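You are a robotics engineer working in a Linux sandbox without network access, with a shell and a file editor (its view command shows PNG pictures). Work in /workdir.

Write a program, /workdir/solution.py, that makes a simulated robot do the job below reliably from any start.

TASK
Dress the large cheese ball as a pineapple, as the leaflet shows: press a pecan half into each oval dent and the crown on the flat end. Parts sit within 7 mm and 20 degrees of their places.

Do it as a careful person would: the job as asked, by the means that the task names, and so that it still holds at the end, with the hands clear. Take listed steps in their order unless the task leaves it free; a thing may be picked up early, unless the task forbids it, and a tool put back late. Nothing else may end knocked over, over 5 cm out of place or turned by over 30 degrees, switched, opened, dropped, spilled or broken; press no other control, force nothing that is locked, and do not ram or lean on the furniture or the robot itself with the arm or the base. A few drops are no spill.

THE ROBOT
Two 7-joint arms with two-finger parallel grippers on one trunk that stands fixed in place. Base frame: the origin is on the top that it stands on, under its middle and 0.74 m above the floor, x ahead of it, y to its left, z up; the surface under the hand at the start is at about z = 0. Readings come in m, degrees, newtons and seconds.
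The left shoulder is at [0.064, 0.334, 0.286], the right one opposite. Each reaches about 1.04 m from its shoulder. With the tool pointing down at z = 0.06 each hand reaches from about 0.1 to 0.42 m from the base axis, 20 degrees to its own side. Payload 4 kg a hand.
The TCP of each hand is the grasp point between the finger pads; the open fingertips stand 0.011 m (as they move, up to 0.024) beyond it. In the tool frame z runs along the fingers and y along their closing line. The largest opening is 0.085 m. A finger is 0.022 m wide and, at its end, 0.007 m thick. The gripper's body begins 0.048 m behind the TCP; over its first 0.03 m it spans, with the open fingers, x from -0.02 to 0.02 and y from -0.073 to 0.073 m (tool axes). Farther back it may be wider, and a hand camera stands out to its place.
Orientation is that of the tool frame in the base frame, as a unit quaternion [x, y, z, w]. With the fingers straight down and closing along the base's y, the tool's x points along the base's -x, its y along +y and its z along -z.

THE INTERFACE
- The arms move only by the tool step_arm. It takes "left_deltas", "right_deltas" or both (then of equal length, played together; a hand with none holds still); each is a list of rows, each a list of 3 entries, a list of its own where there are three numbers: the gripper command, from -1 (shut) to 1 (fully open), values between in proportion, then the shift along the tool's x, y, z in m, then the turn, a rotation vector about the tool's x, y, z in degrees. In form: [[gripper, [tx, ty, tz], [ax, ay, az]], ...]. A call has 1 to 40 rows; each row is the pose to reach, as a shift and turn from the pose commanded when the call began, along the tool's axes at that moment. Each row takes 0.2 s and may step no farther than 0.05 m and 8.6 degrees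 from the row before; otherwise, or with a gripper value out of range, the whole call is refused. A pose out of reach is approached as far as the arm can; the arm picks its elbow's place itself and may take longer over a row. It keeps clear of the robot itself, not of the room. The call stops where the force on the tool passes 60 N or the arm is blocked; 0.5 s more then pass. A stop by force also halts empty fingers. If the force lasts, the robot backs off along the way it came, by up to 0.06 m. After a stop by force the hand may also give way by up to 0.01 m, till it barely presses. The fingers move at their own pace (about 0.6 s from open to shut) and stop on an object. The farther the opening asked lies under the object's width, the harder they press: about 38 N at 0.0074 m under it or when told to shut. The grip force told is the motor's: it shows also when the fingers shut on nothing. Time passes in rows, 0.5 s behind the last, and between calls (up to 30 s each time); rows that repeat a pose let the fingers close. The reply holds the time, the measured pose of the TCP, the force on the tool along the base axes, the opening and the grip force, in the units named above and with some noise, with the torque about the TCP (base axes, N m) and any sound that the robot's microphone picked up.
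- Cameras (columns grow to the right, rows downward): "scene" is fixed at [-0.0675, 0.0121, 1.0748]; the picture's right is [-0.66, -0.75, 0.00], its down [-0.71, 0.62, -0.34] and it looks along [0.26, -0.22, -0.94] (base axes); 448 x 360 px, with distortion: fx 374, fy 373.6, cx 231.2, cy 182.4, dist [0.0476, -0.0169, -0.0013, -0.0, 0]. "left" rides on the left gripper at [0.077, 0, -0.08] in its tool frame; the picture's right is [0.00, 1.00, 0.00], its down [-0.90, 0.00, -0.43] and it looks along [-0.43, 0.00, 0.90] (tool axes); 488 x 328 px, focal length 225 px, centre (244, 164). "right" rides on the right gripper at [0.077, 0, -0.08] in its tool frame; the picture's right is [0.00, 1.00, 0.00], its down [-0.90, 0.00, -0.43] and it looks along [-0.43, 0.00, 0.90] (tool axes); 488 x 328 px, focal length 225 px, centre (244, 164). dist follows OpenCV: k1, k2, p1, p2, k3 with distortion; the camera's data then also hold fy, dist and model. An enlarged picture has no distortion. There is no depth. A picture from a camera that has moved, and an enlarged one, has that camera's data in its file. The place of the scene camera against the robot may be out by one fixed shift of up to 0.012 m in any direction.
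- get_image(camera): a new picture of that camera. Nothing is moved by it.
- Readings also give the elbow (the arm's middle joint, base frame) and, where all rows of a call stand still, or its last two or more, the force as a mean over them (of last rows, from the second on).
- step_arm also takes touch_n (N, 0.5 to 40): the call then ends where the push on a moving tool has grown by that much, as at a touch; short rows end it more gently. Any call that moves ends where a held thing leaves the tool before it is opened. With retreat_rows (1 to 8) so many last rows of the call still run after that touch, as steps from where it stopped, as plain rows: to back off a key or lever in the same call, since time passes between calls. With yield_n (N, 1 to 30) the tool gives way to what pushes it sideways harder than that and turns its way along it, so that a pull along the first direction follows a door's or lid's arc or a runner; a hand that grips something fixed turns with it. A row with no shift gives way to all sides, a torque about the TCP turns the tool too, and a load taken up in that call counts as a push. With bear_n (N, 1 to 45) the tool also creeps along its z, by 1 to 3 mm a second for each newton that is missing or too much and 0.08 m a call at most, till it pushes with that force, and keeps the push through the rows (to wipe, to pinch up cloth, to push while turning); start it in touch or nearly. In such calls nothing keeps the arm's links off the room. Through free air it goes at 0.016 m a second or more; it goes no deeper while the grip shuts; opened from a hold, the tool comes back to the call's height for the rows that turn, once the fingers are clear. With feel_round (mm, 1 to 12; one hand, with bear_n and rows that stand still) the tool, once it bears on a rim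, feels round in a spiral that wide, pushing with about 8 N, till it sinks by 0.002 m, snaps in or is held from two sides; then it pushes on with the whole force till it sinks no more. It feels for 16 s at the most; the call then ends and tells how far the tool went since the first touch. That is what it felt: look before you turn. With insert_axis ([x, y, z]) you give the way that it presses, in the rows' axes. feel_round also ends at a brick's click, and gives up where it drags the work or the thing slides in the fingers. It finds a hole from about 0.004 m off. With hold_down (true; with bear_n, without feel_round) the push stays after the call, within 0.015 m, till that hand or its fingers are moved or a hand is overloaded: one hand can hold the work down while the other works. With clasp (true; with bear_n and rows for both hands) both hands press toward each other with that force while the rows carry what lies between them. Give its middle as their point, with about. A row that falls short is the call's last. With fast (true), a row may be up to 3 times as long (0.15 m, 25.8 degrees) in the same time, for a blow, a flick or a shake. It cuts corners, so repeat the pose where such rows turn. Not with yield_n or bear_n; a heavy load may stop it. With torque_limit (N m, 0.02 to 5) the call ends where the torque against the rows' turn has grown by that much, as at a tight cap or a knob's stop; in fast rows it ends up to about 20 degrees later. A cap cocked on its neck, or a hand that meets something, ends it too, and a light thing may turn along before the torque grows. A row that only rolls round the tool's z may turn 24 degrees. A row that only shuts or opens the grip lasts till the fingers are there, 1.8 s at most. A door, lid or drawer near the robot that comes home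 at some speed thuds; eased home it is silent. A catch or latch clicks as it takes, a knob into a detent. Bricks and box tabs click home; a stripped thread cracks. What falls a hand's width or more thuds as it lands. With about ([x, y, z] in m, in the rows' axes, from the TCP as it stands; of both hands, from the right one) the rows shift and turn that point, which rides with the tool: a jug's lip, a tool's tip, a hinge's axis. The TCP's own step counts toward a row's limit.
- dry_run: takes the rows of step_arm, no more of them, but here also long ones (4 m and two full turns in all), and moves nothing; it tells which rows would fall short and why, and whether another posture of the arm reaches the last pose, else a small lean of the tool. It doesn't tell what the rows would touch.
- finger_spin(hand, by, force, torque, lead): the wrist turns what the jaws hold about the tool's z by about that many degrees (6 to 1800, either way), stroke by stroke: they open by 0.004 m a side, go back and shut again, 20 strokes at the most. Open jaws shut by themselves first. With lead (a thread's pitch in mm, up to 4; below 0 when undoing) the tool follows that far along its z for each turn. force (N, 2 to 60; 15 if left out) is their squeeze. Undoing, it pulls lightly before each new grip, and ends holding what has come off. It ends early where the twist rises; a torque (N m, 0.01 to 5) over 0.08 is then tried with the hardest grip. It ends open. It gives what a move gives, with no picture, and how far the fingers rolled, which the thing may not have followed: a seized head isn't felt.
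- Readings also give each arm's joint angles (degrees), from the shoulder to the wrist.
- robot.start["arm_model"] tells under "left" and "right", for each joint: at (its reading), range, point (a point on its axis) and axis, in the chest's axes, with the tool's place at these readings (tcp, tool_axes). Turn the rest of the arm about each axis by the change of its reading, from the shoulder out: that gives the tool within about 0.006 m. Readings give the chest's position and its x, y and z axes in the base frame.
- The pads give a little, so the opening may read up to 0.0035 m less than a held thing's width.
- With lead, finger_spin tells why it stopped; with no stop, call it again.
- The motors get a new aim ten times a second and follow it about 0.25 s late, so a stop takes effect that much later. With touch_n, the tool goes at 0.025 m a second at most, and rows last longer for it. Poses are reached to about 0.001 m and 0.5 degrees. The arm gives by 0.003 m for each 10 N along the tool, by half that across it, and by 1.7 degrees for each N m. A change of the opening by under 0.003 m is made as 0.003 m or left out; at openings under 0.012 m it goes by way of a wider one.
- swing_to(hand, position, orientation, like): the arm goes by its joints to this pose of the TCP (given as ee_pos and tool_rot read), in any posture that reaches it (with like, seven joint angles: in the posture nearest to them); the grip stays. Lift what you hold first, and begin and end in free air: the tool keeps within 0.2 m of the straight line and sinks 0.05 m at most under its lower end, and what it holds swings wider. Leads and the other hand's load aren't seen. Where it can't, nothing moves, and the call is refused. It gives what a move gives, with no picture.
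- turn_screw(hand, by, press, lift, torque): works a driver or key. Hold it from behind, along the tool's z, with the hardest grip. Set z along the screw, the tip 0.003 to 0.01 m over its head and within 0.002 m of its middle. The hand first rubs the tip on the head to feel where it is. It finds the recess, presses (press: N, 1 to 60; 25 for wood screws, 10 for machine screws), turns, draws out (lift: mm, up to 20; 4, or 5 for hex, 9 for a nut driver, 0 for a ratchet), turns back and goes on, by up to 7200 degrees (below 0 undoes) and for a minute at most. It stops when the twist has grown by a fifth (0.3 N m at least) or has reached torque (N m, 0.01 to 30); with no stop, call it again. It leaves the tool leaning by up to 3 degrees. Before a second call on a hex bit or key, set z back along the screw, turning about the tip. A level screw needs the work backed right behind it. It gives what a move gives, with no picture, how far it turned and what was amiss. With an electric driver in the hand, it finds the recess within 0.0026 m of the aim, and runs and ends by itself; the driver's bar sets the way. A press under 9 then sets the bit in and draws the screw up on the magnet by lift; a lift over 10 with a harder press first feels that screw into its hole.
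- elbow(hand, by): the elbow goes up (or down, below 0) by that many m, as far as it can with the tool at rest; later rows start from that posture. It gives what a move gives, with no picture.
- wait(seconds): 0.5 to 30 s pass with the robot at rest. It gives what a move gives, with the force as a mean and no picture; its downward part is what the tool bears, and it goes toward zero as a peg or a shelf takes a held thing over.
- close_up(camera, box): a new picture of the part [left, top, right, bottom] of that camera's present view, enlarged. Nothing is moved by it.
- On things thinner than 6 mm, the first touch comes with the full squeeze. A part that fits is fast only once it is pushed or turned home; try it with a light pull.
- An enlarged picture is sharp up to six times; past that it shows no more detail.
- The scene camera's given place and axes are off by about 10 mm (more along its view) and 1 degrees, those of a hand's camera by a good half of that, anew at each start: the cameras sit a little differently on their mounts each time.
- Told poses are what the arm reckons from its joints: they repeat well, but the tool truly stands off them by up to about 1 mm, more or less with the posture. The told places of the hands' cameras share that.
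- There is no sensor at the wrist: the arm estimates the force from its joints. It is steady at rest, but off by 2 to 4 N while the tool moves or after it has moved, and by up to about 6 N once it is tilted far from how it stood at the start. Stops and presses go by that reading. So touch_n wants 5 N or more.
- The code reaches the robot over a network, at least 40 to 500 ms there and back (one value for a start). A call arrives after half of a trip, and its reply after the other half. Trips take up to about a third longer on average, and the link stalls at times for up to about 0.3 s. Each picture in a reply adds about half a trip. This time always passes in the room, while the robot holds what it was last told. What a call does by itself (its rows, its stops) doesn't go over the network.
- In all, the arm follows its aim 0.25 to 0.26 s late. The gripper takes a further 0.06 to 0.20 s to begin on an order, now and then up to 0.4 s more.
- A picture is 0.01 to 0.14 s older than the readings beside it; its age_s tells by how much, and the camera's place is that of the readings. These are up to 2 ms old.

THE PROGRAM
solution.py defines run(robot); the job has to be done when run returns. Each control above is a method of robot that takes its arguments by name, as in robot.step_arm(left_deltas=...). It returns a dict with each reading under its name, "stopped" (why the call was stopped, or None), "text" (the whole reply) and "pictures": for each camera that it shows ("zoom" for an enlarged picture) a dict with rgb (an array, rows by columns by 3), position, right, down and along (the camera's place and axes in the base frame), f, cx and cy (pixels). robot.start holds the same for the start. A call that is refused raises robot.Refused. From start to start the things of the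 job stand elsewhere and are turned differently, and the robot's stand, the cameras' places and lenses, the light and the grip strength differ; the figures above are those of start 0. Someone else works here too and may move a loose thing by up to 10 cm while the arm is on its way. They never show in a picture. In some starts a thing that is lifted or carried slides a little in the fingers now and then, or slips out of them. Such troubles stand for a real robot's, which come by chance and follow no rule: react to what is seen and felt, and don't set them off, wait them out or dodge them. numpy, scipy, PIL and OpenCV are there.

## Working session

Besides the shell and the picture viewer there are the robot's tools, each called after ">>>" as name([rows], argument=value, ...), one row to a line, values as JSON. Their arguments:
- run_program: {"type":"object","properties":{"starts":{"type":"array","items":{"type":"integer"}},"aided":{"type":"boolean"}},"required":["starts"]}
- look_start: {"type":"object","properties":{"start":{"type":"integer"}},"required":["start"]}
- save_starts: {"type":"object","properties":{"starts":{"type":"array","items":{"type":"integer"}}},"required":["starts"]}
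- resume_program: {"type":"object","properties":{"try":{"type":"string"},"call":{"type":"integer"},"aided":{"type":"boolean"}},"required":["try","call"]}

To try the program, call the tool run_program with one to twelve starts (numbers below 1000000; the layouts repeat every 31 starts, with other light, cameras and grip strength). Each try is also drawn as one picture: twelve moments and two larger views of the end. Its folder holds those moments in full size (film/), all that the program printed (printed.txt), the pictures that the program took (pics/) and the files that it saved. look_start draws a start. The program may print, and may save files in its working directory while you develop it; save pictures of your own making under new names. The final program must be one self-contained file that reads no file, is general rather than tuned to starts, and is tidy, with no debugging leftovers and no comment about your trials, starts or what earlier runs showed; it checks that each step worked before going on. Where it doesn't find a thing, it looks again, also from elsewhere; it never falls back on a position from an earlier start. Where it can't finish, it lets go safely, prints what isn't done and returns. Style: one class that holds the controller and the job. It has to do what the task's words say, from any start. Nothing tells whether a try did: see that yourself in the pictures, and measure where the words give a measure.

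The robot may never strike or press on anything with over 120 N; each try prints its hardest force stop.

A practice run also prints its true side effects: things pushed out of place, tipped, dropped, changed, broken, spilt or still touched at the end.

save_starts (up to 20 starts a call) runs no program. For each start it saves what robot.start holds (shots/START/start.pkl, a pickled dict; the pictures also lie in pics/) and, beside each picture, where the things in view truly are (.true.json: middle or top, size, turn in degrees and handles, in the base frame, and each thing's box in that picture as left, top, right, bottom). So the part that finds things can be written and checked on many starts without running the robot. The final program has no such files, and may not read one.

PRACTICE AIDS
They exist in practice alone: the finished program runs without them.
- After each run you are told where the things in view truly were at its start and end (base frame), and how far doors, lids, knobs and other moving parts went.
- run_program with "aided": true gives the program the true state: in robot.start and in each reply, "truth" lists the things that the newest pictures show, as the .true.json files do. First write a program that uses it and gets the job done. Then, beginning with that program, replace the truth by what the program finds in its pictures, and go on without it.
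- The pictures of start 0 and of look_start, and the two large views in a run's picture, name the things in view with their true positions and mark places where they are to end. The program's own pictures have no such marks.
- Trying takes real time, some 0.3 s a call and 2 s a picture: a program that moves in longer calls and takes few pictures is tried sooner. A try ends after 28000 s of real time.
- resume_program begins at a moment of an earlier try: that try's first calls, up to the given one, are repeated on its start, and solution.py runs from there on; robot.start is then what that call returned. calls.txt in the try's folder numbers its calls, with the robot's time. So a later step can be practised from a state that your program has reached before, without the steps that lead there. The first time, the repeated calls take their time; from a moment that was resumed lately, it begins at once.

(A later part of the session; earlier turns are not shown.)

```bash
cd /workdir; cat src/50_job.py src/90_run.py
```

```text
    # ------------------------------------------------------------------ the pecans

    def seating_plan(self, hand, index):
        """A plan to hold a pecan into a dent; the fingers lean off its normal only where the arm needs that."""
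        place, axes = self.pecan_place(index)
        if index in STEEP:  # a little downhill, so that the upper finger keeps off the next row
            place = place - np.copysign(0.0015, axes[2, 1]) * axes[:, 1]
        leans = [(cost, self.turn("xy", lean)) for cost, *lean in LEANS]
        plans = []
        for cost, leaning in [(0, self.held["grip"]["leaning"])] if self.held else leans:
            if any(plan["awkward"] < cost for plan in plans):
                break
            for grip in self.plain_grips(leaning):
                tool = self.placed((place, axes), grip["pose"])
                above = self.backed(tool, 0.018)
                plan = self.plan(hand, [(self.backed(tool, 0.028)[0] + 0.026 * UP, tool[1]), above, tool], 0.022)
                if plan:
                    awkward = cost + 150 * max(0, 0.016 - plan["gap"])
                    plans.append(dict(plan, leaning=leaning, awkward=awkward, cost=plan["cost"] + 2 * awkward))
        return self.cheapest(plans)

    def seating_plans(self, index):
        """The plans of the hands that are about equally fit for this dent."""
        plans = [plan for plan in (self.seating_plan(hand, index) for hand in self.hands) if plan]
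        if not plans:
            raise Setback("the dent is out of reach")
        return [plan for plan in plans if plan["awkward"] < min(other["awkward"] for other in plans) + 0.7]

    def seating_grips(self, plans, gaps=(0.006,)):
        return [dict(grip, hand=plan["hand"], later=3 * plan["awkward"])
                for plan in plans for grip in self.plain_grips(plan["leaning"], gaps)]

    def choose_pecan(self, index, hands):
        """The loose pecan to try next: fallen ones first, and last those beside the platter, which both hands reach."""
        def order(pecan):
            if self.to_platter_rim(pecan) < 0:
                off = [np.linalg.norm(pecan - self.pecan_place(dent)[0]) for dent in range(len(DENTS))]
                waiting = min(off) < 0.008 and np.argmin(off) != index
                return self.tries_at(pecan) + (2 if waiting else -2)
            reaching = [hand for hand in hands if np.linalg.norm(pecan - self.chain[hand]["point"][1]) < 0.7]
            return (self.tries_at(pecan) + 0.7 * (not reaching) + 0.15 * (self.active not in reaching)
                    - 0.5 * np.linalg.norm(pecan - self.platter[0]))

        def fewest_tries():
            return min(map(self.tries_at, self.pecans), default=4)

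        patience = 2 if len(self.pecans) + len(self.filled) >= len(DENTS) else 0
        while fewest_tries() > patience and self.look_further():
            pass
        if fewest_tries() in (4, 9):
            self.ground[:] = UNSEEN
            while fewest_tries() > 2 and self.look_further(0.28):
                pass
        if not self.pecans:
            raise Setback("no loose pecan is seen")
        return min(self.pecans, key=order)

    def shift_pecan(self, pecan, plans):
        """Turn a pecan over, or lay it flat where it can be taken for one of these seating plans."""
        pose = pecan["pose"]
        upside_down = pose[1][2, 2] < 0
        if abs(pose[1][2, 1]) > 0.85:
            plan = self.taking_plan(pecan, self.edge_grips(pose))
        else:
            plan = upside_down and pecan["flat"] and self.taking_plan(pecan, self.flipping_grips())
        side = FLIP if upside_down and not plan else np.eye(3)
        plan = plan or self.taking_plan(pecan, self.shifting_grips(side))
        if not plan:
            if self.to_crown(pose[0] + 0.05 * UP) < 0.1 and not self.crowned:
                return self.shift_crown(self.measure_crown(), self.crowning_ways())
            raise Setback("no grip fits the pecan")
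        self.take(plan, pecan)
        grips = self.flipping_grips() if side is FLIP else self.seating_grips(plans)
        self.put_down(lambda spot: self.taking_plan({"solid": PECAN, "pose": self.placed(spot, (0.0045 * UP, side))},
                                                    grips))

    def pecan_place(self, index):
        return self.backed(self.on_ball(DENTS[index]), -0.0045)

    def is_seated(self, pose, index):
        """Whether a pecan at this pose lies well within what is allowed."""
        place, axes = self.pecan_place(index)
        turned = min(self.twist(pose[1], axes @ self.turn("z", yaw)) for yaw in (0, 180))
        return np.linalg.norm(pose[0] - place) < 0.0052 and turned < 13

    def press_home(self, plan, index, pecan):
        """From hovering, press on the pecan in a dent with the shut fingertips, and check that it stays.

        One that stays in a steep dent sticks already.
        """
        hand, (hover, _, (_, axes)) = plan["hand"], plan["poses"]
        if index not in STEEP:
            normal = self.on_ball(DENTS[index])[1][:, 2]
            top = pecan[0] + 0.0045 * normal - self.tip_reach(0) * axes[:, 2], axes
            self.set_opening(hand, 0)
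            felt = self.press(hand, top, normal, np.arange(0.005, -0.0061, -0.001), 5, 0.0035)
            self.withdraw(hand, hover)
            self.set_opening(hand, 0.03)
            if not felt or not self.pecan_in(hand, index):
                raise Setback("the pecan did not stay in its dent")
        self.filled.add(index)
        self.forget_pecan(pecan[0])

    def pecan_in(self, hand, index):
        """The pose of the pecan that the hand's camera sees well seated in a dent, dome up, or None."""
        dent, place = self.on_ball(DENTS[index]), self.pecan_place(index)
        sighting = self.sight(self.photo(hand, place[0], 0.028), PECAN, place[0], 0.012)
        if not sighting or not sighting["grooved"]:
            return None
        pose, misfit = self.fit_solid(PECAN, [sighting], place, dent, True)
        return pose if misfit < 0.9 and self.is_seated(pose, index) else None

    def hover_at_ball(self, planner):
        """Go to the first pose of a plan; if the platter has moved, measure it and plan anew. Gives the plan."""
        for again in (False, True):
            plan = planner()
            if not plan:
                raise Setback("that place on the ball is out of reach")
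            self.go(plan)
            if again or self.platter_stands(self.photo(plan["hand"])):
                return plan
            self.locate_platter()

    def pecan_between_fingers(self, hand, index):
        """Where the pecan at a dent shows, in the dent's frame."""
        place, axes = self.pecan_place(index)
        sighting = self.sight(self.photo(hand, place, 0.028), PECAN, place, 0.012)
        if not sighting:
            raise Setback("no pecan shows between the fingers")
        eye, ray = (sighting["eye"] - place) @ axes, sighting["ray"] @ axes
        return eye - ray * eye[2] / ray[2]

    def lay_in(self, hand, index, tool, force):
        """Press the held pecan into its dent and open the fingers a little; tells whether it stays there.

        If it does not stick it slides onto the lower finger; then it is gripped again.
        """
        axes, held = self.on_ball(DENTS[index])[1], self.held
        self.press(hand, tool, axes[:, 2], PECAN_STEPS, force, 0.0008 + 0.0003 * force)
        touching, before = self.pose(hand)[0], self.pecan_between_fingers(hand, index)
        self.held = None
        self.glide(hand, opening=self.state[hand + "_grip_width"] + 0.004, rest=8, within=0.012)
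        along, across, _ = self.pecan_between_fingers(hand, index) - before
        if index in STEEP and 0.0004 < -across * np.sign(axes[2, 1]) < 0.0009:  # it may lean on the lower finger
            self.glide(hand, (self.aim[hand][0] + np.copysign(0.001, across) * axes[:, 1], tool[1]), rest=4,
                       within=0.012)
            along, across, _ = self.pecan_between_fingers(hand, index) - before
        if abs(across) < 0.0009 and abs(along) < 0.002:
            return True
        self.glide(hand, (touching + along * axes[:, 0] - 0.0003 * axes[:, 2], tool[1]), rest=2, within=0.012)
        self.grasp(hand, held["grip"])
        self.held = held
        self.glide(hand, (tool[0] + PECAN_STEPS[0] * axes[:, 2], tool[1]), step=0.003, rest=0, within=0.012)
        return False

    def seat_pecan(self, index):
        """Lay the held pecan into its dent, let go and press it home."""
        hand = self.held["hand"]
        plan = self.hover_at_ball(lambda: self.seating_plan(hand, index))
        hover, above, tool = plan["poses"]
        self.glide(hand, above, rest=0, within=0.012)
        if not any(self.lay_in(hand, index, tool, force) for force in (2.5, 2.5, 2, 3.5) * 2):
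            raise Setback("the pecan does not stick")
        self.glide(hand, self.backed(self.aim[hand], 0.009), step=0.003, rest=0, within=0.012)
        self.withdraw(hand, above, hover)
        pecan = self.pecan_in(hand, index)
        if not pecan:
            raise Setback("the pecan does not lie well in its dent")
        self.press_home(plan, index, pecan)

    def fill_dent(self, index):
        """One try to fill a dent; it may end with a pecan only brought into a better place."""
        if self.holds(PECAN):
            return self.seat_pecan(index)
        plans = self.seating_plans(index)
        self.tried.append(self.choose_pecan(index, [plan["hand"] for plan in plans]))
        pecan = self.inspect(PECAN, self.tried[-1])
        place = self.tried[-1] = pecan["pose"][0]
        if any(self.is_seated(pecan["pose"], other) for other in self.filled):
            return self.forget_pecan(place)
        if self.is_seated(pecan["pose"], index):
            plan = self.cheapest(plans)
            self.go(plan)
            return self.press_home(plan, index, pecan["pose"])
        ready = pecan["flat"] and pecan["pose"][1][2, 2] > 0
        plan = ready and self.taking_plan(pecan, self.seating_grips(plans, (0.006, 0.0035, 0.002)))
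        if plan:
            self.take(plan, pecan, for_ball=True)
            self.seat_pecan(index)
        elif not ready or self.tries_at(place) > 1 or all(map(self.tries_at, self.pecans)):
            self.shift_pecan(pecan, plans)

    def firm_up(self, index):
        """Press a seated pecan once more, since the fingers may have loosened it while laying its neighbours."""
        self.holds(None)
        hand = min(self.seating_plans(index), key=lambda plan: plan["cost"] + 3 * (plan["hand"] != self.active))["hand"]
        self.set_opening(hand, 0.03)
        plan = self.hover_at_ball(lambda: self.seating_plan(hand, index))
        pecan = self.pecan_in(hand, index)
        self.filled.discard(index)
        if not pecan:
            raise Setback("a pecan has left its place")
        self.press_home(plan, index, pecan)

    def look_over(self):
        """Look at the seated pecans from both sides and from above, and go to those that seem out of place."""
        self.holds(None)
        doubtful = set(self.filled)
        for side in (1, 0, -1):
            place, axes = self.on_ball((-45, 30 * side, 50, 0, -25 * side))
            hand = self.look_at(place, 0.2, self.hands, normal=axes[:, 2], lean=24)
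            doubtful -= {index for index in doubtful
                         if hand and np.sign(DENTS[index][1]) == side and self.pecan_in(hand, index)}
        for index in sorted(doubtful):
            self.attempt(self.firm_up, index)
        return not doubtful

    # ------------------------------------------------------------------ the crown

    def crowning_plan(self, hand, slant, roll):
        """A plan to hold the crown onto the flat end in this grip, and to draw the open fingers back."""
        seat, plans = self.on_ball(SEAT), []
        normal = seat[1][:, 2]
        for side in (180, 165, 195, 150, 210, 130, 230):
            tool = _, axes = self.placed(self.backed(seat, -0.059), self.crown_grip(roll, slant, side))
            before = tool[0] + 0.015 * normal, axes
            poses = [(before[0] + 0.02 * normal + 0.03 * UP, axes), before, tool, before, self.backed(before, 0.065)]
            plan = self.over_platter(self.finger_room(tool, 2 * TUFT_RADIUS, 0.008)) and self.plan(hand, poses, 0.07)
            if plan:
                plans.append(dict(plan, cost=plan["cost"] + abs(side - 180) / 50))
        return self.cheapest(plans)

    def crowning_ways(self):
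        """What crowning costs for each hand, slant and roll in which it can be done."""
        plans = {way: self.crowning_plan(*way) for way in product(self.hands, SLANTS, (0, 180))}
        return {way: 0.5 * plan["cost"] for way, plan in plans.items() if plan}

    def crown_taking_plan(self, crown, ways):
        return self.taking_plan(crown, [dict(grip, hand=hand, later=ways[hand, slant, roll])
                                        for grip in self.crown_grips(crown["pose"]) for hand, slant, roll in ways
                                        if (slant, roll) == (grip["slant"], grip["roll"])])

    def shift_crown(self, crown, ways):
        """Bring the crown to a free spot from which it can be taken to the ball in one of these ways."""
        plan = self.taking_plan(crown, self.crown_grips(crown["pose"]))
        if not plan:
            raise Setback("no grip fits the crown")
        self.take(plan, crown)
        resting = (0.06 * UP, np.eye(3)) if plan["grip"]["slant"] <= 60 else (TUFT_RADIUS * UP, crown["pose"][1])
        self.put_down(lambda spot: all(np.linalg.norm(spot[0] - pecan) > 0.12 for pecan in self.pecans)
                      and self.crown_taking_plan({"solid": CROWN, "pose": self.placed(spot, resting)}, ways))

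    def measure_crown(self):
        """Inspect the crown, after a search if its place is not known."""
        for distance in (0.42, 0.34):
            if self.crown is None:
                self.note_crown(self.photo("scene"))
            while self.crown is None and self.look_further(distance):
                pass
            if self.crown:
                crown = self.inspect(CROWN, self.crown[0])
                self.crown = crown["pose"]
                return crown
            self.ground[:] = UNSEEN
        raise Setback("the crown is not seen")

    def crown_error(self):
        """How far the crown is from the middle of the flat end; infinite unless it stands on that."""
        seat = self.on_ball(SEAT)
        offset = (self.backed(self.crown, 0.03)[0] - seat[0]) @ seat[1]
        on_seat = abs(offset[2] - 0.029) < 0.008 and self.angle(self.crown[1][:, 2], seat[1][:, 2]) < 9
        return np.linalg.norm(offset[:2]) if on_seat else np.inf

    def press_crown(self):
        """Press the held crown onto the flat end, and keep pushing while the fingers open."""
        hand, grip = self.held["hand"], self.held["grip"]
        _, before, tool, _, clear = self.hover_at_ball(
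            lambda: self.crowning_plan(hand, grip["slant"], grip["roll"]))["poses"]
        seat = self.on_ball(SEAT)
        normal = seat[1][:, 2]
        self.touched = True
        self.glide(hand, before)
        self.press(hand, tool, normal, CROWN_STEPS, 3)
        self.held, self.crown = None, (seat[0] + 0.059 * normal, seat[1])
        further = self.aim[hand][0] - 0.001 * normal, tool[1]
        self.glide(hand, further, opening=0.07, step=0.001, rest=3, within=0.012)
        self.glide(hand, before, step=0.003, within=0.012)
        self.withdraw(hand, clear)

    def put_on_crown(self, tries):
        """One try to put the crown on; it counts once the crown is seen to stay there."""
        if self.holds(CROWN):
            return self.press_crown()
        crown, allowed = self.measure_crown(), min(0.004 + 0.0003 * tries, 0.006)
        if self.crown_error() < 0.015:
            self.locate_platter()
            self.crown = crown["pose"]
        if self.crown_error() <= allowed:
            self.crowned = True
            return
        ways = self.crowning_ways()
        plan = self.crown_taking_plan(crown, ways)
        if plan:
            self.take(plan, crown, for_ball=True)
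            self.press_crown()
        else:
            self.shift_crown(crown, ways)

    # ------------------------------------------------------------------ the job

    def has_time(self):
        return self.state["t"] < self.deadline

    def get_bearings(self):
        views = [self.as_view(camera, picture) for camera, picture in self.robot.start["pictures"].items()]
        self.find_leaflet(views)
        self.find_platter(views)
        for view in views:
            if view["camera"] in HANDS:
                self.take_note(view)
            self.note_crown(view)
        while self.crown is None and self.look_further(0.42):
            pass

    def recover(self):
        """After a setback: get clear of the work and, if the hand was at the platter, look that over."""
        hand = self.active
        pose = self.aim[hand] = self.pose(hand)
        if self.to_low_things(self.backed(pose, -0.02)[0]) < 0.025:
            if not self.held and self.is_holding(hand):
                self.set_opening(hand, min(self.state[hand + "_grip_width"] + 0.007, FULL_OPENING))
            self.withdraw(hand, *self.way_to(pose)[1::-1])
        if self.calibrated and self.to_platter_rim(pose[0]) < 0.04 and self.has_time():
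            self.locate_platter()

    def attempt(self, step, *arguments):
        """Run a step and give its result; after a setback, make ready for the next one."""
        for action in (lambda: step(*arguments), self.recover, self.recover, self.recover):
            try:
                return action()
            except (Setback, ValueError, self.robot.Refused) as setback:
                print(f"Setback: {setback}.")

    def fill_dents(self):
        for index in range(len(DENTS)):
            for _ in range(15):
                if index not in self.filled and self.has_time():
                    self.attempt(self.fill_dent, index)

    def firm_all(self):
        for index in sorted(self.filled):
            self.attempt(self.firm_up, index)

    def crown_ball(self):
        """Put the crown on; tells whether it was on already, so that nothing has been touched."""
        self.crowned, self.deadline = False, self.state["t"] + TIME_FOR_CROWN
        self.touched = False
        for tries in range(20):
            if not self.crowned and self.has_time():
                self.attempt(self.put_on_crown, tries)
        self.deadline = self.state["t"] + TIME_FOR_REPAIRS
        return not self.touched

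    def finish(self):
        """Empty the hand, take it away and tell what is not done."""
        for _ in range(3):
            self.attempt(self.holds, None)
        self.attempt(self.park, self.active)
        empty = [index + 1 for index in range(len(DENTS)) if index not in self.filled]
        if empty:
            print(f"Not done: no pecan sits in dents {empty}.")
        if not self.crowned:
            print("Not done: the crown does not sit on the flat end.")

    def dress(self):
        self.get_bearings()
        for _ in range(3):
            if not self.calibrated or len(self.hands) < 2:
                self.attempt(self.calibrate)
        self.fill_dents()
        self.firm_all()
        for _ in range(7):
            self.fill_dents()
            if not self.crown_ball():
                self.firm_all()
            elif self.attempt(self.look_over) and self.crowned and len(self.filled) == len(DENTS):
                break
            if self.state["t"] > TIME_FOR_JOB:
                break
        self.finish()


def run(robot):
    PineappleDresser(robot).dress()
```

```bash
cd /workdir; cat src/40_handling.py
```

```text
    # ------------------------------------------------------------------ taking and putting down

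    def pecan_grip(self, yaw, pitch=0, slide=0.0, gap=0.006, side=np.eye(3), lift=0.0):
        """A grip on a pecan: the fingers turned by yaw from across it, leaning by pitch, slid sideways and lifted.

        Gives the tool's pose in the pecan's frame, and over the spot on which the pecan is put down again.
        """
        width = 2 * self.reach(PECAN, self.turn("z", yaw)[:, 1])
        axes, lower = self.turn("y", pitch) @ DOWN, np.copysign(1, pitch)
        corner = [lower * np.interp(abs(pitch), (0, 15, 30, 45, 65), (11, 4.5, 1.5, 0, -2)) / 1000 + slide, 0,
                  (0.0016 if pitch else TIP_LIFT) + lift - 0.0045]
        tcp = corner + lower * 0.011 * axes[:, 0] - self.tip_reach(width) * axes[:, 2]
        pose = self.placed((np.zeros(3), self.turn("z", yaw)), (tcp, axes))
        cost = (np.interp(abs((yaw + 90) % 180 - 90), (0, 20, 40, 90), (0, 1, 3, 1.5)) + abs(pitch) / 15
                + 200 * abs(slide) + 300 * (0.006 - gap) + 400 * abs(lift))
        return {"pose": self.placed((np.zeros(3), side), pose), "rest": (pose[0] + 0.0055 * UP, pose[1]),
                "width": width, "squeeze": 0.0046, "gap": gap, "cost": cost}

    def plain_grips(self, leaning, gaps=(0.006,)):
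        """The grips in which a pecan can be pressed into a dent, with the fingers turned about their ends by leaning."""
        ends, grips = (TIP_LIFT - 0.0045) * UP, []
        raised = ends + np.abs(leaning[2, :2]) @ [0.0055, 0.0045] * UP
        for yaw, gap in product((0, 180), gaps):
            grip = self.pecan_grip(0, gap=gap)
            tcp, axes = self.placed((raised, self.turn("z", yaw) @ leaning), (grip["pose"][0] - ends, grip["pose"][1]))
            grips.append(dict(grip, pose=(tcp, axes), rest=(tcp + 0.0055 * UP, axes), leaning=leaning))
        return grips

    def shifting_grips(self, side):
        """The grips by which a pecan can be brought to a better place."""
        leans = [(0, slide) for slide in (0, 0.0045, -0.0045, 0.009, -0.009)]
        leans += [(pitch, 0) for pitch in (15, -15, 30, -30, 45, -45)]
        return [self.pecan_grip(yaw + half_turn, pitch, slide, gap, side, lift)
                for yaw in (0, 20, -20, 40, -40, 90) for half_turn in (0, 180) for pitch, slide in leans
                for gap in (0.006, 0.003) for lift in ((0, 0.0025) if side is FLIP else (0,))]

    def flipping_grips(self):
        """Taken from low on one side and let go from low on the other, a pecan tips over onto its base."""
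        rest = np.array([-0.02, 0, 0.027]), self.turn("y", -50) @ DOWN
        return [dict(self.pecan_grip(yaw, 65, side=FLIP), rest=rest) for yaw in (0, 180)]

    def edge_grips(self, pose):
        """A pecan that stands on its edge is taken by its ends and let go leaning, so that it falls onto its base."""
        way, grips = np.sign(pose[1][2, 1]), []
        for yaw, slide, gap, lift in product((90, 270), (0, 0.007, -0.007), (0.006, 0.003), (-0.004, 0)):
            grip = self.pecan_grip(yaw, 0, slide, gap, self.turn("x", -90 * way), lift)
            leaning = (0.014 + abs(slide)) * UP, self.turn("x", 35 * way)
            grips.append(dict(grip, rest=self.placed(leaning, grip["pose"])))
        return grips

    def crown_grip(self, roll, slant, side):
        """The tool's pose in the crown's frame, with the fingertips just past the middle of the tuft."""
        return self.backed((np.zeros(3), self.turn("zyz", [roll, slant, side]) @ DOWN), 0.007)

    def crown_grips(self, pose):
        """Grips on the crown's tuft, the fingers slanted to its axis and closing about level.

        Where the slant allows it, the crown is put down standing.
        """
        grips = []
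        for slant, cost in SLANTS.items():
            resting = (0.059 * UP, np.eye(3)) if slant <= 60 else ((TUFT_RADIUS + 0.003) * UP, pose[1])
            for side in range(0, 360, 30 if pose[1][2, 2] > 0.9 else 10):
                for roll in (0, 180):
                    grip = self.crown_grip(roll, slant, side)
                    closing, pointing = (pose[1] @ grip[1])[2, 1:]
                    if abs(closing) < 0.1 and pointing < -0.45:
                        grips.append({"pose": grip, "rest": self.placed(resting, grip), "width": 2 * TUFT_RADIUS,
                                      "squeeze": 0.0028, "gap": 0.012, "cost": cost, "slant": slant, "roll": roll})
        return grips

    def finger_room(self, tool, width, gap):
        """Points all through the room that the ends of the fingers need to close on a thing of this width."""
        half = width / 2 + gap
        local = np.stack(np.meshgrid(np.linspace(-0.011, 0.011, 5), np.outer([1, -1], [half, half + 0.007]),
                                     self.tip_reach(width) - np.array([0, 0.005, 0.012, 0.025])), -1)
        return (tool[0] + local.reshape(-1, 1, 3) @ tool[1].T + self.oval(min(0.4 * gap, 0.003), 6)).reshape(-1, 3)

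    def over_platter(self, points):
        """Whether all points are clear of the table and of the platter with its raised rim."""
        return (points[:, 2] > np.interp(self.to_platter_rim(points), *PLATTER_PROFILE)).all()

    def fingers_fit(self, tool, grip, thing):
        """Whether the views show that all the room which the fingers need round the thing is empty."""
        place, points = thing["pose"][0], self.finger_room(tool, grip["width"], grip["gap"])
        margin = -0.004 if self.lies_on_ball(place) else 0.003
        closed = self.finger_room(tool, grip["width"], 0)
        if not self.over_platter(np.r_[points, closed]) or self.to_ball(points).min() < margin:
            return False
        if thing["solid"] is CROWN:
            return True
        empty, raised = points[:, 2] > place[2] + 0.018, points[:, 2] > BOARD_HEIGHT + 0.0008
        for view in thing["views"]:
            kinds = self.sample(view, view["kinds"], points)
            empty |= np.isin(kinds, (WOOD, CHEESE)) | raised & ~np.isin(kinds, (UNSEEN, NUT))
        return empty.all() and self.to_crown(points).min() > -0.002

    def way_to(self, tool, solid=PECAN):
        """From hovering over a grip down into it."""
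        size = 1 if solid is PECAN else 1.4
        return [(self.backed(tool, 0.035 * size)[0] + 0.03 * size * UP, tool[1]), self.backed(tool, 0.02 * size), tool]

    def taking_plan(self, thing, grips):
        """The best plan to take the thing by one of the grips; a grip may name its hand and what it costs later on."""
        plans = []
        for grip in sorted(grips, key=lambda grip: grip["cost"]):
            if plans and grip["cost"] > plans[0]["grip"]["cost"] + 1.1:
                break
            tool = self.placed(thing["pose"], grip["pose"])
            if "views" in thing and not self.fingers_fit(tool, grip, thing):
                continue
            for hand in [grip["hand"]] if "hand" in grip else self.hands:
                plan = self.plan(hand, self.way_to(tool, thing["solid"]), grip["width"] + 2 * grip["gap"])
                if plan:
                    cost = plan["cost"] + 2 * grip["cost"] + grip.get("later", 0) + 1.5 * (hand != self.active)
                    plans.append(dict(plan, grip=grip, cost=cost))
        return self.cheapest(plans)

    def confirm(self, hand, thing):
        """Make sure from hovering that the thing still lies there; gives its pose, measured more closely."""
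        place, axes = thing["pose"]
        if thing["solid"] is PECAN:
            sighting = self.sight(self.photo(hand, place, 0.028), PECAN, place, 0.014)
            if sighting and np.linalg.norm(np.cross(sighting["ray"], place - sighting["eye"])) < 0.003:
                closer, turned = self.fit_thing(PECAN, thing["sightings"] + [sighting])["pose"]
                turned = turned @ self.turn("z", 180 * (turned[:, 0] @ axes[:, 0] < 0))
                return (closer, turned) if self.twist(turned, axes) < 12 else (place, axes)
        view = self.photo(hand)
        if thing["solid"] is CROWN and self.crown_shows(view) > 0.7:
            return place, axes
        self.take_note(view)
        raise Setback("it is not under the hand")

    def take(self, plan, thing, for_ball=False):
        """Hover, make sure that the thing still lies there, close the fingers on it and lift it."""
        hand, grip, solid = plan["hand"], plan["grip"], thing["solid"]
        self.set_opening(hand, grip["width"] + 2 * grip["gap"] - SPLAY)
        self.go(plan)
        pose = self.confirm(hand, thing)
        hover, above, tool = self.way_to(self.placed(pose, grip["pose"]), solid)
        self.glide(hand, above)
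        if not self.feel_to(hand, tool):
            raise Setback("the fingers met something")
        self.grasp(hand, grip)
        self.held = {"hand": hand, "grip": grip, "solid": solid, "tries": 3 * for_ball}
        if solid is PECAN:
            self.forget_pecan(pose[0])
        else:
            self.crown = None
        self.glide(hand, above, hover, within=0.006)

    def holds(self, solid):
        """Whether the hand holds such a thing, ready for the ball; any other is put down."""
        if self.held and (self.held["solid"] is not solid or not self.held["tries"]):
            self.put_down()
        if self.held:
            self.held["tries"] -= 1
        return bool(self.held)

    def putting_plan(self, room, usable):
        """A plan to put the held thing down where there is this much room and the spot is usable, or None."""
        hand, grip = self.held["hand"], self.held["grip"]
        for place in self.bare_spots(room)[:60]:
            plans = []
            for spot in [(place, self.turn("z", yaw)) for yaw in range(0, 360, 45)]:
                poses = self.way_to(self.placed(spot, grip["rest"]), self.held["solid"])
                plan = self.plan(hand, poses, grip["width"] + 0.012)
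                if plan:
                    plans.append(dict(plan, spot=spot))
            for plan in sorted(plans, key=lambda plan: plan["cost"]):
                if usable(plan["spot"]):
                    return plan
        return None

    def put_down(self, usable=lambda spot: True):
        """Lay the held thing on a bare spot, one that is usable if there is any."""
        hand, grip, solid = self.held["hand"], self.held["grip"], self.held["solid"]
        plan = (self.putting_plan(0.065, usable) or self.putting_plan(0.04, usable)
                or self.putting_plan(0.03, lambda spot: True))
        if not plan:
            self.look_further()
            raise Setback("there is no bare spot within reach")
        (hover, above, tool), place = plan["poses"], plan["spot"][0]
        self.tried.append(place)
        self.go(plan)
        self.glide(hand, above)
        self.feel_to(hand, tool)
        self.tried.pop()
        self.held = None
        self.map_ground(place, 0.015, ELSE)
        if solid is PECAN:
            self.pecans.append(place + 0.006 * UP)
        else:
            self.crown = place + 0.06 * UP, np.eye(3)
        self.set_opening(hand, grip["width"] + (0.006 if solid is PECAN else 0.02))
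        self.withdraw(hand, above, hover)
```

```bash
cd /workdir; sed -n 165,235p src/10_motion.py; cat src/20_views.py src/28_table.py
```

```text
        for joint, inner, width, count, radius in ((5, 3, 0.018, 5, 0.044), (3, 1, 0.030, 7, 0.050)):
            centres.append(points[:, joint, None] + np.array([[width], [-width]]) * axes[:, joint, None])
            share = np.arange(1, count + 1)[:, None] / (count + 1)
            centres.append(points[:, joint, None] + share * (points[:, inner] - points[:, joint])[:, None])
            radii += [radius] * (count + 2)
        return np.concatenate(centres, 1), np.array(radii)

    def to_leaflet(self, points):
        """A lower bound of the distance to the leaflet with its stand."""
        back, across, height = np.moveaxis((points - self.leaflet[0]) @ self.leaflet[1], -1, 0)
        face = height * np.sin(LEAFLET_LEAN) - back * np.cos(LEAFLET_LEAN)
        slope = height * np.cos(LEAFLET_LEAN) + back * np.sin(LEAFLET_LEAN)
        beyond = np.where(face > 0, slope - LEAFLET_LENGTH, height - LEAFLET_LENGTH * np.cos(LEAFLET_LEAN))
        gaps = np.stack([face, beyond, np.abs(across) - LEAFLET_WIDTH / 2])
        return np.linalg.norm(np.maximum(gaps, 0), axis=0) + np.minimum(gaps.max(0), 0)

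    def to_platter_rim(self, points):
        """Roughly the distance in plan to the platter's outline, negative inside."""
        local = ((points - self.platter[0]) @ self.platter[1])[..., :2]
        scale = (np.abs(local / PLATTER_RADII) ** 2.4).sum(-1) ** (1 / 2.4) + 1e-9
        return np.linalg.norm(local, axis=-1) * (1 - 1 / scale)

    def to_ball(self, points, swell=0.0):
        """Roughly the distance to the ball, made larger all round by swell."""
        radii = BALL_RADII + swell
        local = ((points - self.platter[0]) @ self.platter[1] - BALL_CENTRE) / radii
        scale = np.linalg.norm(local, axis=-1) + 1e-9
        return scale * (scale - 1) / (np.linalg.norm(local / radii, axis=-1) + 1e-9)

    def to_low_things(self, points):
        """Distance to the table with what may lie on it, to the platter, to the dressed ball and to the crown."""
        cell = np.clip(((points - GRID[0, 0])[..., :2] / CELL).astype(int), 0, np.array(self.bare.shape) - 1)
        table = points[..., 2] - BOARD_HEIGHT * (self.bare[cell[..., 0], cell[..., 1]] < 0.03)
        platter = np.maximum(self.to_platter_rim(points), points[..., 2] - 0.016)
        return np.min([table, platter, self.to_ball(points, 0.007), self.to_crown(points)], 0)

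    def to_crown(self, points):
        if self.crown is None:
            return np.ones(points.shape[:-1])
        return self.to_segment(points, self.crown[0], self.backed(self.crown, 0.04)[0]) - 0.031

    def to_fixtures(self, points):
        """Distance to the leaflet, the walls and the mast."""
        plan = ((points - self.leaflet[0]) @ self.leaflet[1])[..., :2]
        askew = 0.05 * np.abs(plan[..., 1]) * (plan[..., 0] > 0)
        found = [self.to_leaflet(points), np.minimum(plan - FREE_ROOM[0], FREE_ROOM[1] - plan).min(-1) - askew]
        found += [self.to_segment(points, a, b) - radius for a, b, radius in MAST]
        return np.min(found, 0)

    def to_column(self, hand, points):
        shoulder = self.chain[hand]["point"][1]
        foot = np.r_[self.chain[hand]["point"][0, :2], 0.0]
        return np.minimum(self.to_segment(points, foot, foot + 0.25 * UP) - 0.052,
                          np.linalg.norm(points - shoulder, axis=-1) - 0.072)

    def clearance(self, hand, q, opening, working=False, beside=None):
        """The least gap around the arm. Working fingers may come close to the work.

        beside is the posture of the other arm; without it only that arm's column counts.
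        """
        centres, radii = self.body(hand, q, opening)
        work = self.to_low_things(centres)
        if working:
            work[:, :8] = 1.0
        gap = np.minimum(np.minimum(work, self.to_fixtures(centres)), self.to_column(OTHER[hand], centres))
        gap[:, :-7] = np.minimum(gap[:, :-7], self.to_column(hand, centres[:, :-7]))
        folded = np.linalg.norm(centres[:, :21, None] - centres[:, None, -9:], axis=-1) - radii[-9:]
        gap[:, :21] = np.minimum(gap[:, :21], folded.min(-1))
        if beside is not None:
            others, sizes = self.body(OTHER[hand], beside, self.opening[OTHER[hand]])
            gap = np.minimum(gap, (np.linalg.norm(centres[:, :, None] - others, axis=-1) - sizes).min(-1) - 0.012)

    # ------------------------------------------------------------------ pictures

    def as_view(self, camera, picture):
        """A picture with its camera's data, its tints against the table's wood, and what each pixel shows."""
        log = np.log(cv2.GaussianBlur(picture["rgb"].astype(np.float32), (0, 0), 0.8) + 4)
        red, blue, light = log[..., 0] - log[..., 1], log[..., 2] - log[..., 1], log[..., 1]
        if camera not in self.wood:
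            wooden = (red - blue > 0.42) & (red > 0.12) & (light > 3.3)
            self.wood[camera] = np.median(red[wooden]), np.median(blue[wooden])
        red, blue = red - self.wood[camera][0], blue - self.wood[camera][1]
        rules = {GREEN: (red < -0.34) & (blue < 0.17) | (red + 0.25 * blue < -0.21) & (blue < 0),
                 BLUE: (red < -0.33) & (blue > 0.25),
                 NUT: red > np.interp(blue, (-0.2, 0, 0.2), (0.19, 0.13, -0.03)), ELSE: light < 3.2,
                 WHITE: (red < -0.11) & (blue > 0.19), CHEESE: (red < -0.085) & (red > -0.26),
                 WOOD: (red > -0.085) & (np.abs(blue) < 0.2)}
        kinds = np.select(list(rules.values()), list(rules), ELSE).astype(np.uint8)
        axes = Rotation.from_matrix(np.c_[picture["right"], picture["down"], picture["along"]]).as_matrix()
        return {"camera": camera, "position": np.array(picture["position"]), "axes": axes,
                "focal": np.array([picture["f"], picture.get("fy") or picture["f"]]),
                "centre": np.array([picture["cx"], picture["cy"]]) - 0.5, "lens": np.array(picture.get("dist", ())),
                "red": red, "blue": blue, "light": light, "kinds": kinds}

    def eye(self, view, error=None):
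        """The pose of a view's camera, corrected for the error of its mount."""
        error = self.mount_error[view["camera"]] if error is None else error
        return view["position"] + view["axes"] @ error[:3], view["axes"] @ Rotation.from_rotvec(error[3:]).as_matrix()

    def project(self, view, points, error=None):
        position, axes = self.eye(view, error)
        local = (points - position) @ axes
        flat = np.clip(local[..., :2] / np.maximum(local[..., 2:], 1e-4), -2, 2)
        if view["lens"].any():
            squared = np.minimum((flat ** 2).sum(-1, keepdims=True), 2.0)
            flat = flat * (1 + squared * (view["lens"][0] + squared * view["lens"][1]))
        return flat * view["focal"] + view["centre"]

    def rays(self, view, pixels):
        flat = ideal = (np.asarray(pixels, float) - view["centre"]) / view["focal"]
        for _ in range(4 if view["lens"].any() else 0):
            squared = (ideal ** 2).sum(-1, keepdims=True)
            ideal = flat / (1 + squared * (view["lens"][0] + squared * view["lens"][1]))
        return self.unit(np.concatenate([ideal, np.ones_like(ideal[..., :1])], -1) @ self.eye(view)[1].T)

    def on_level(self, view, pixels, height):
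        """Where the rays through the pixels meet the level plane at this height."""
        position, rays = self.eye(view)[0], self.rays(view, pixels)
        return position + rays * (height - position[2]) / np.minimum(rays[..., 2:], -1e-3)

    def sample(self, view, image, points):
        """The image's values at the points' pixels; zero outside the picture."""
        pixels = np.rint(self.project(view, points)).astype(int)
        u, v = pixels[..., 0], pixels[..., 1]
        inside = (u >= 0) & (v >= 0) & (u < image.shape[1]) & (v < image.shape[0])
        values = image[np.where(inside, v, 0), np.where(inside, u, 0)]
        values[~inside] = 0
        return values

    def photo(self, camera, point=None, radius=None):
        """A whole picture, or an enlarged one of what lies within radius of the point."""
        if point is None:
            return self.as_view(camera, self.robot.get_image(camera=camera)["pictures"][camera])
        first, (position, axes) = self.robot.start["pictures"][camera], self.pose(camera)
        frame = {"camera": camera, "position": position + axes @ CAMERA_AT, "axes": axes @ CAMERA_AXES,
                 "focal": first["f"], "centre": np.array([first["cx"], first["cy"]]), "lens": np.zeros(0)}
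        size = np.array(first["rgb"].shape[1::-1], float)
        depth = max((point - frame["position"]) @ frame["axes"][:, 2], 0.05)
        half = size / size[1] * np.clip(first["f"] * radius / depth, size[1] / 12, size[1] / 2.2)
        middle = np.clip(self.project(frame, point), half, size - half)
        reply = self.robot.close_up(camera=camera, box=np.r_[middle - half, middle + half].tolist())
        return self.as_view(camera, reply["pictures"]["zoom"])

    def sight_gap(self, eye, points):
        """How closely the lines of sight from the eye to the points pass fixtures, ball and crown."""
        line = points[..., None, :] + np.linspace(0.04, 1, 25)[:, None] * (eye - points)[..., None, :]
        crown = self.to_crown(line) + np.where(self.to_crown(points) < -0.01, 1, 0.008)[..., None]
        return np.min([self.to_fixtures(line), self.to_ball(line, -0.004), crown,
                       *(self.to_column(hand, line) for hand in HANDS)], 0).min(-1)

    def in_sight(self, view, points):
        """Which of the points a hand's present view shows from near enough, with nothing before them."""
        eye, other = self.eye(view)[0], OTHER[view["camera"]]
        centres, radii = self.body(other, self.joints(other), self.opening[other])
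        passing = np.linalg.norm(np.cross(self.unit(points - eye)[:, None], centres[0] - eye), axis=-1)
        kinds = self.sample(view, view["kinds"], points)
        fingers = np.isin(kinds, (WHITE, CHEESE)) & (self.project(view, points)[:, 1] > view["centre"][1])
        return ((kinds > ELSE) & ~fingers & (np.linalg.norm(points - eye, axis=1) < 0.55)
                & (passing > radii).all(1) & (self.sight_gap(eye, points) > 0))

    def look_at(self, point, distance, hands, earlier=(), apart=35, turned=0, normal=UP, lean=40):
        """Aim a hand's camera at the point, from up to lean degrees off the normal; gives the hand, or None.

        The line of sight lies apart degrees from those of the earlier tool axes, and the tool is turned from them.
        """
        base = self.upright(normal)
        aimed = DOWN @ self.turn("y", AIM_OFF_FINGERS)
        sight = self.turn("y", -AIM_OFF_FINGERS)[:, 2]
        options = []
        for tilt in np.linspace(0, lean, 3):
            for leaning in base @ np.array(self.leanings(tilt, 12)):
                eye = point + distance * leaning[:, 2]
                if self.sight_gap(eye, point) < 0.002:
                    continue
                for roll in range(0, 360, 30):
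                    axes = leaning @ self.turn("z", roll) @ aimed
                    if all(self.angle(axes @ sight, other @ sight) >= apart
                           and self.twist(axes, other) >= turned for other in earlier):
                        for hand in hands:
                            effort = self.twist(axes, self.aim[hand][1]) + 60 * (hand != self.active)
                            options.append((effort + (0.5 if earlier else 2) * tilt, hand,
                                            (eye - axes @ CAMERA_AT, axes), 0.02 * tilt * (not earlier)))
        plans = []
        for _, hand, pose, penalty in sorted(options, key=lambda option: option[0]):
            plan = self.plan(hand, [pose])
            if plan and plan["gap"] > 0.015:
                plans.append(dict(plan, cost=plan["cost"] + penalty + 1.5 * (hand != self.active)))
            if len(plans) == 12:
                break
        for plan in sorted(plans, key=lambda plan: plan["cost"])[:3]:
            try:
                self.go(plan)
                return plan["hand"]
            except Setback as setback:
                print(setback)
        return None

    # ------------------------------------------------------------------ keeping track of the table

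    def on_table(self, points, margin=0.0):
        plan = ((points - self.leaflet[0]) @ self.leaflet[1])[..., :2]
        return ((plan > TABLE[0] + margin) & (plan < TABLE[1] - margin)).all(-1)

    def spot(self, view, kind, height, least, most):
        """Where the patches of this kind and size (in square mm) lie, about this high over the table or the ball."""
        (eye, axes), mask = self.eye(view), (view["kinds"] == kind).astype(np.uint8)
        count, labels = cv2.connectedComponents(mask)
        inwards = cv2.GaussianBlur(cv2.distanceTransform(mask, cv2.DIST_L2, 5), (0, 0), 1)
        found = []
        for label in np.flatnonzero(np.bincount(labels.ravel(), mask.ravel(), count) >= 12):
            patch = labels == label
            thickness = inwards[patch].max()
            middle = np.argwhere(patch & (inwards > 0.75 * thickness)).mean(0)[::-1]
            line = np.linspace(eye, self.on_level(view, middle, height), 200)
            point = line[np.argmax(np.r_[self.to_ball(line[:-1], 0.006) < 0, True])]
            per_mm = self.scale(view, point)
            area = patch.sum() / per_mm ** 2 * (self.unit(point - eye) @ axes[:, 2])
            if (least < area < most and thickness > 3 * per_mm and self.on_table(point, -0.08)
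                    and self.to_leaflet(line).min() > 0 and self.to_leaflet(point) > height / 3):
                found.append(point)
        return found

    def crown_shows(self, view):
        """The share of green where the middle of the crown's tuft should show."""
        core = self.crown[0] + self.oval(0.012, 12) @ view["axes"].T
        return (self.sample(view, view["kinds"], core) == GREEN).mean()

    def note_crown(self, view):
        for point in self.spot(view, GREEN, 0.045, 900, 6000):
            if self.crown is None or self.to_crown(point) > 0:
                self.crown = np.r_[point[:2], 0.06], np.eye(3)

    def take_note(self, view):
        """Bring the map up to date from a hand's whole view; if the hand is empty, also the crown and the pecans."""
        kinds = self.sample(view, view["kinds"], GRID)
        seen = self.on_table(GRID, -0.08) & (kinds == WOOD if self.held else kinds > ELSE)
        seen[seen] = self.in_sight(view, GRID[seen])
        kinds[(kinds == CHEESE) & (self.to_platter_rim(GRID) > 0)] = WOOD  # wood with a sheen on it
        self.ground[seen] = kinds[seen]
        self.bare = CELL * distance_transform_edt(self.ground == WOOD)
        if self.held:
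            return
        if self.crown and not self.crown_shows(view) and self.in_sight(view, self.crown[0][None])[0]:
            self.crown = None
        self.note_crown(view)
        eye = self.eye(view)[0]
        seated = [self.pecan_place(index)[0] for index in self.filled]
        found = [point for point in self.spot(view, NUT, 0.008, 130, 2000) if np.linalg.norm(point - eye) < 0.6
                 and all(np.linalg.norm(np.cross(self.unit(point - eye), pecan - eye)) > 0.012 for pecan in seated)]
        self.pecans = found + [old for old in self.pecans if not self.in_sight(view, old[None])[0]
                               and all(np.linalg.norm(old - new) > 0.025 for new in found)]

    def forget_pecan(self, place):
        self.pecans = [pecan for pecan in self.pecans if np.linalg.norm(pecan - place) > 0.014]

    def map_ground(self, point, radius, kind):
        self.ground[np.linalg.norm((GRID - point)[..., :2], axis=-1) < radius] = kind
        self.bare = CELL * distance_transform_edt(self.ground == WOOD)

    def look_further(self, distance=0.36):
        """Look at the most likely part of the table that is not yet seen; tells whether there was one."""
        unseen = (self.ground == UNSEEN) & self.on_table(GRID, -0.02) & (self.to_ball(GRID + 0.012 * UP) > 0.01)
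        unseen &= np.min([self.to_fixtures(GRID), *(self.to_column(hand, GRID) for hand in HANDS)], 0) > 0.01
        unseen &= np.linalg.norm(GRID - self.platter[0], axis=-1) < 0.75
        if not unseen.any() or not self.has_time():
            return False
        middle = self.platter[0] if self.dropped is None else self.dropped
        likely = unseen * np.exp(-np.linalg.norm(GRID - middle, axis=-1) / 0.2)
        point = GRID[np.unravel_index((gaussian_filter(likely, 6) * unseen).argmax(), unseen.shape)]
        hand = self.look_at(point, distance, self.hands)
        if hand:
            self.take_note(self.photo(hand))
        self.ground[(self.ground == UNSEEN) & (np.linalg.norm(GRID - point, axis=-1) < 0.07)] = ELSE
        return True

    def tries_at(self, point):
        return sum(np.linalg.norm(point - place) < 0.018 for place in self.tried)

    def bare_spots(self, room):
        """Places well inside the table with this much bare wood all round, the nearest to the platter first."""
        spots = GRID[::4, ::4][self.bare[::4, ::4] >= room]
        open_room = np.min([self.to_fixtures(spots), *(self.to_column(hand, spots) for hand in HANDS)], 0)
        spots = spots[self.on_table(spots, 0.14) & (open_room > room + 0.03)]
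        return sorted(spots, key=lambda spot: np.linalg.norm(spot - self.platter[0]) + 0.2 * self.tries_at(spot))
```

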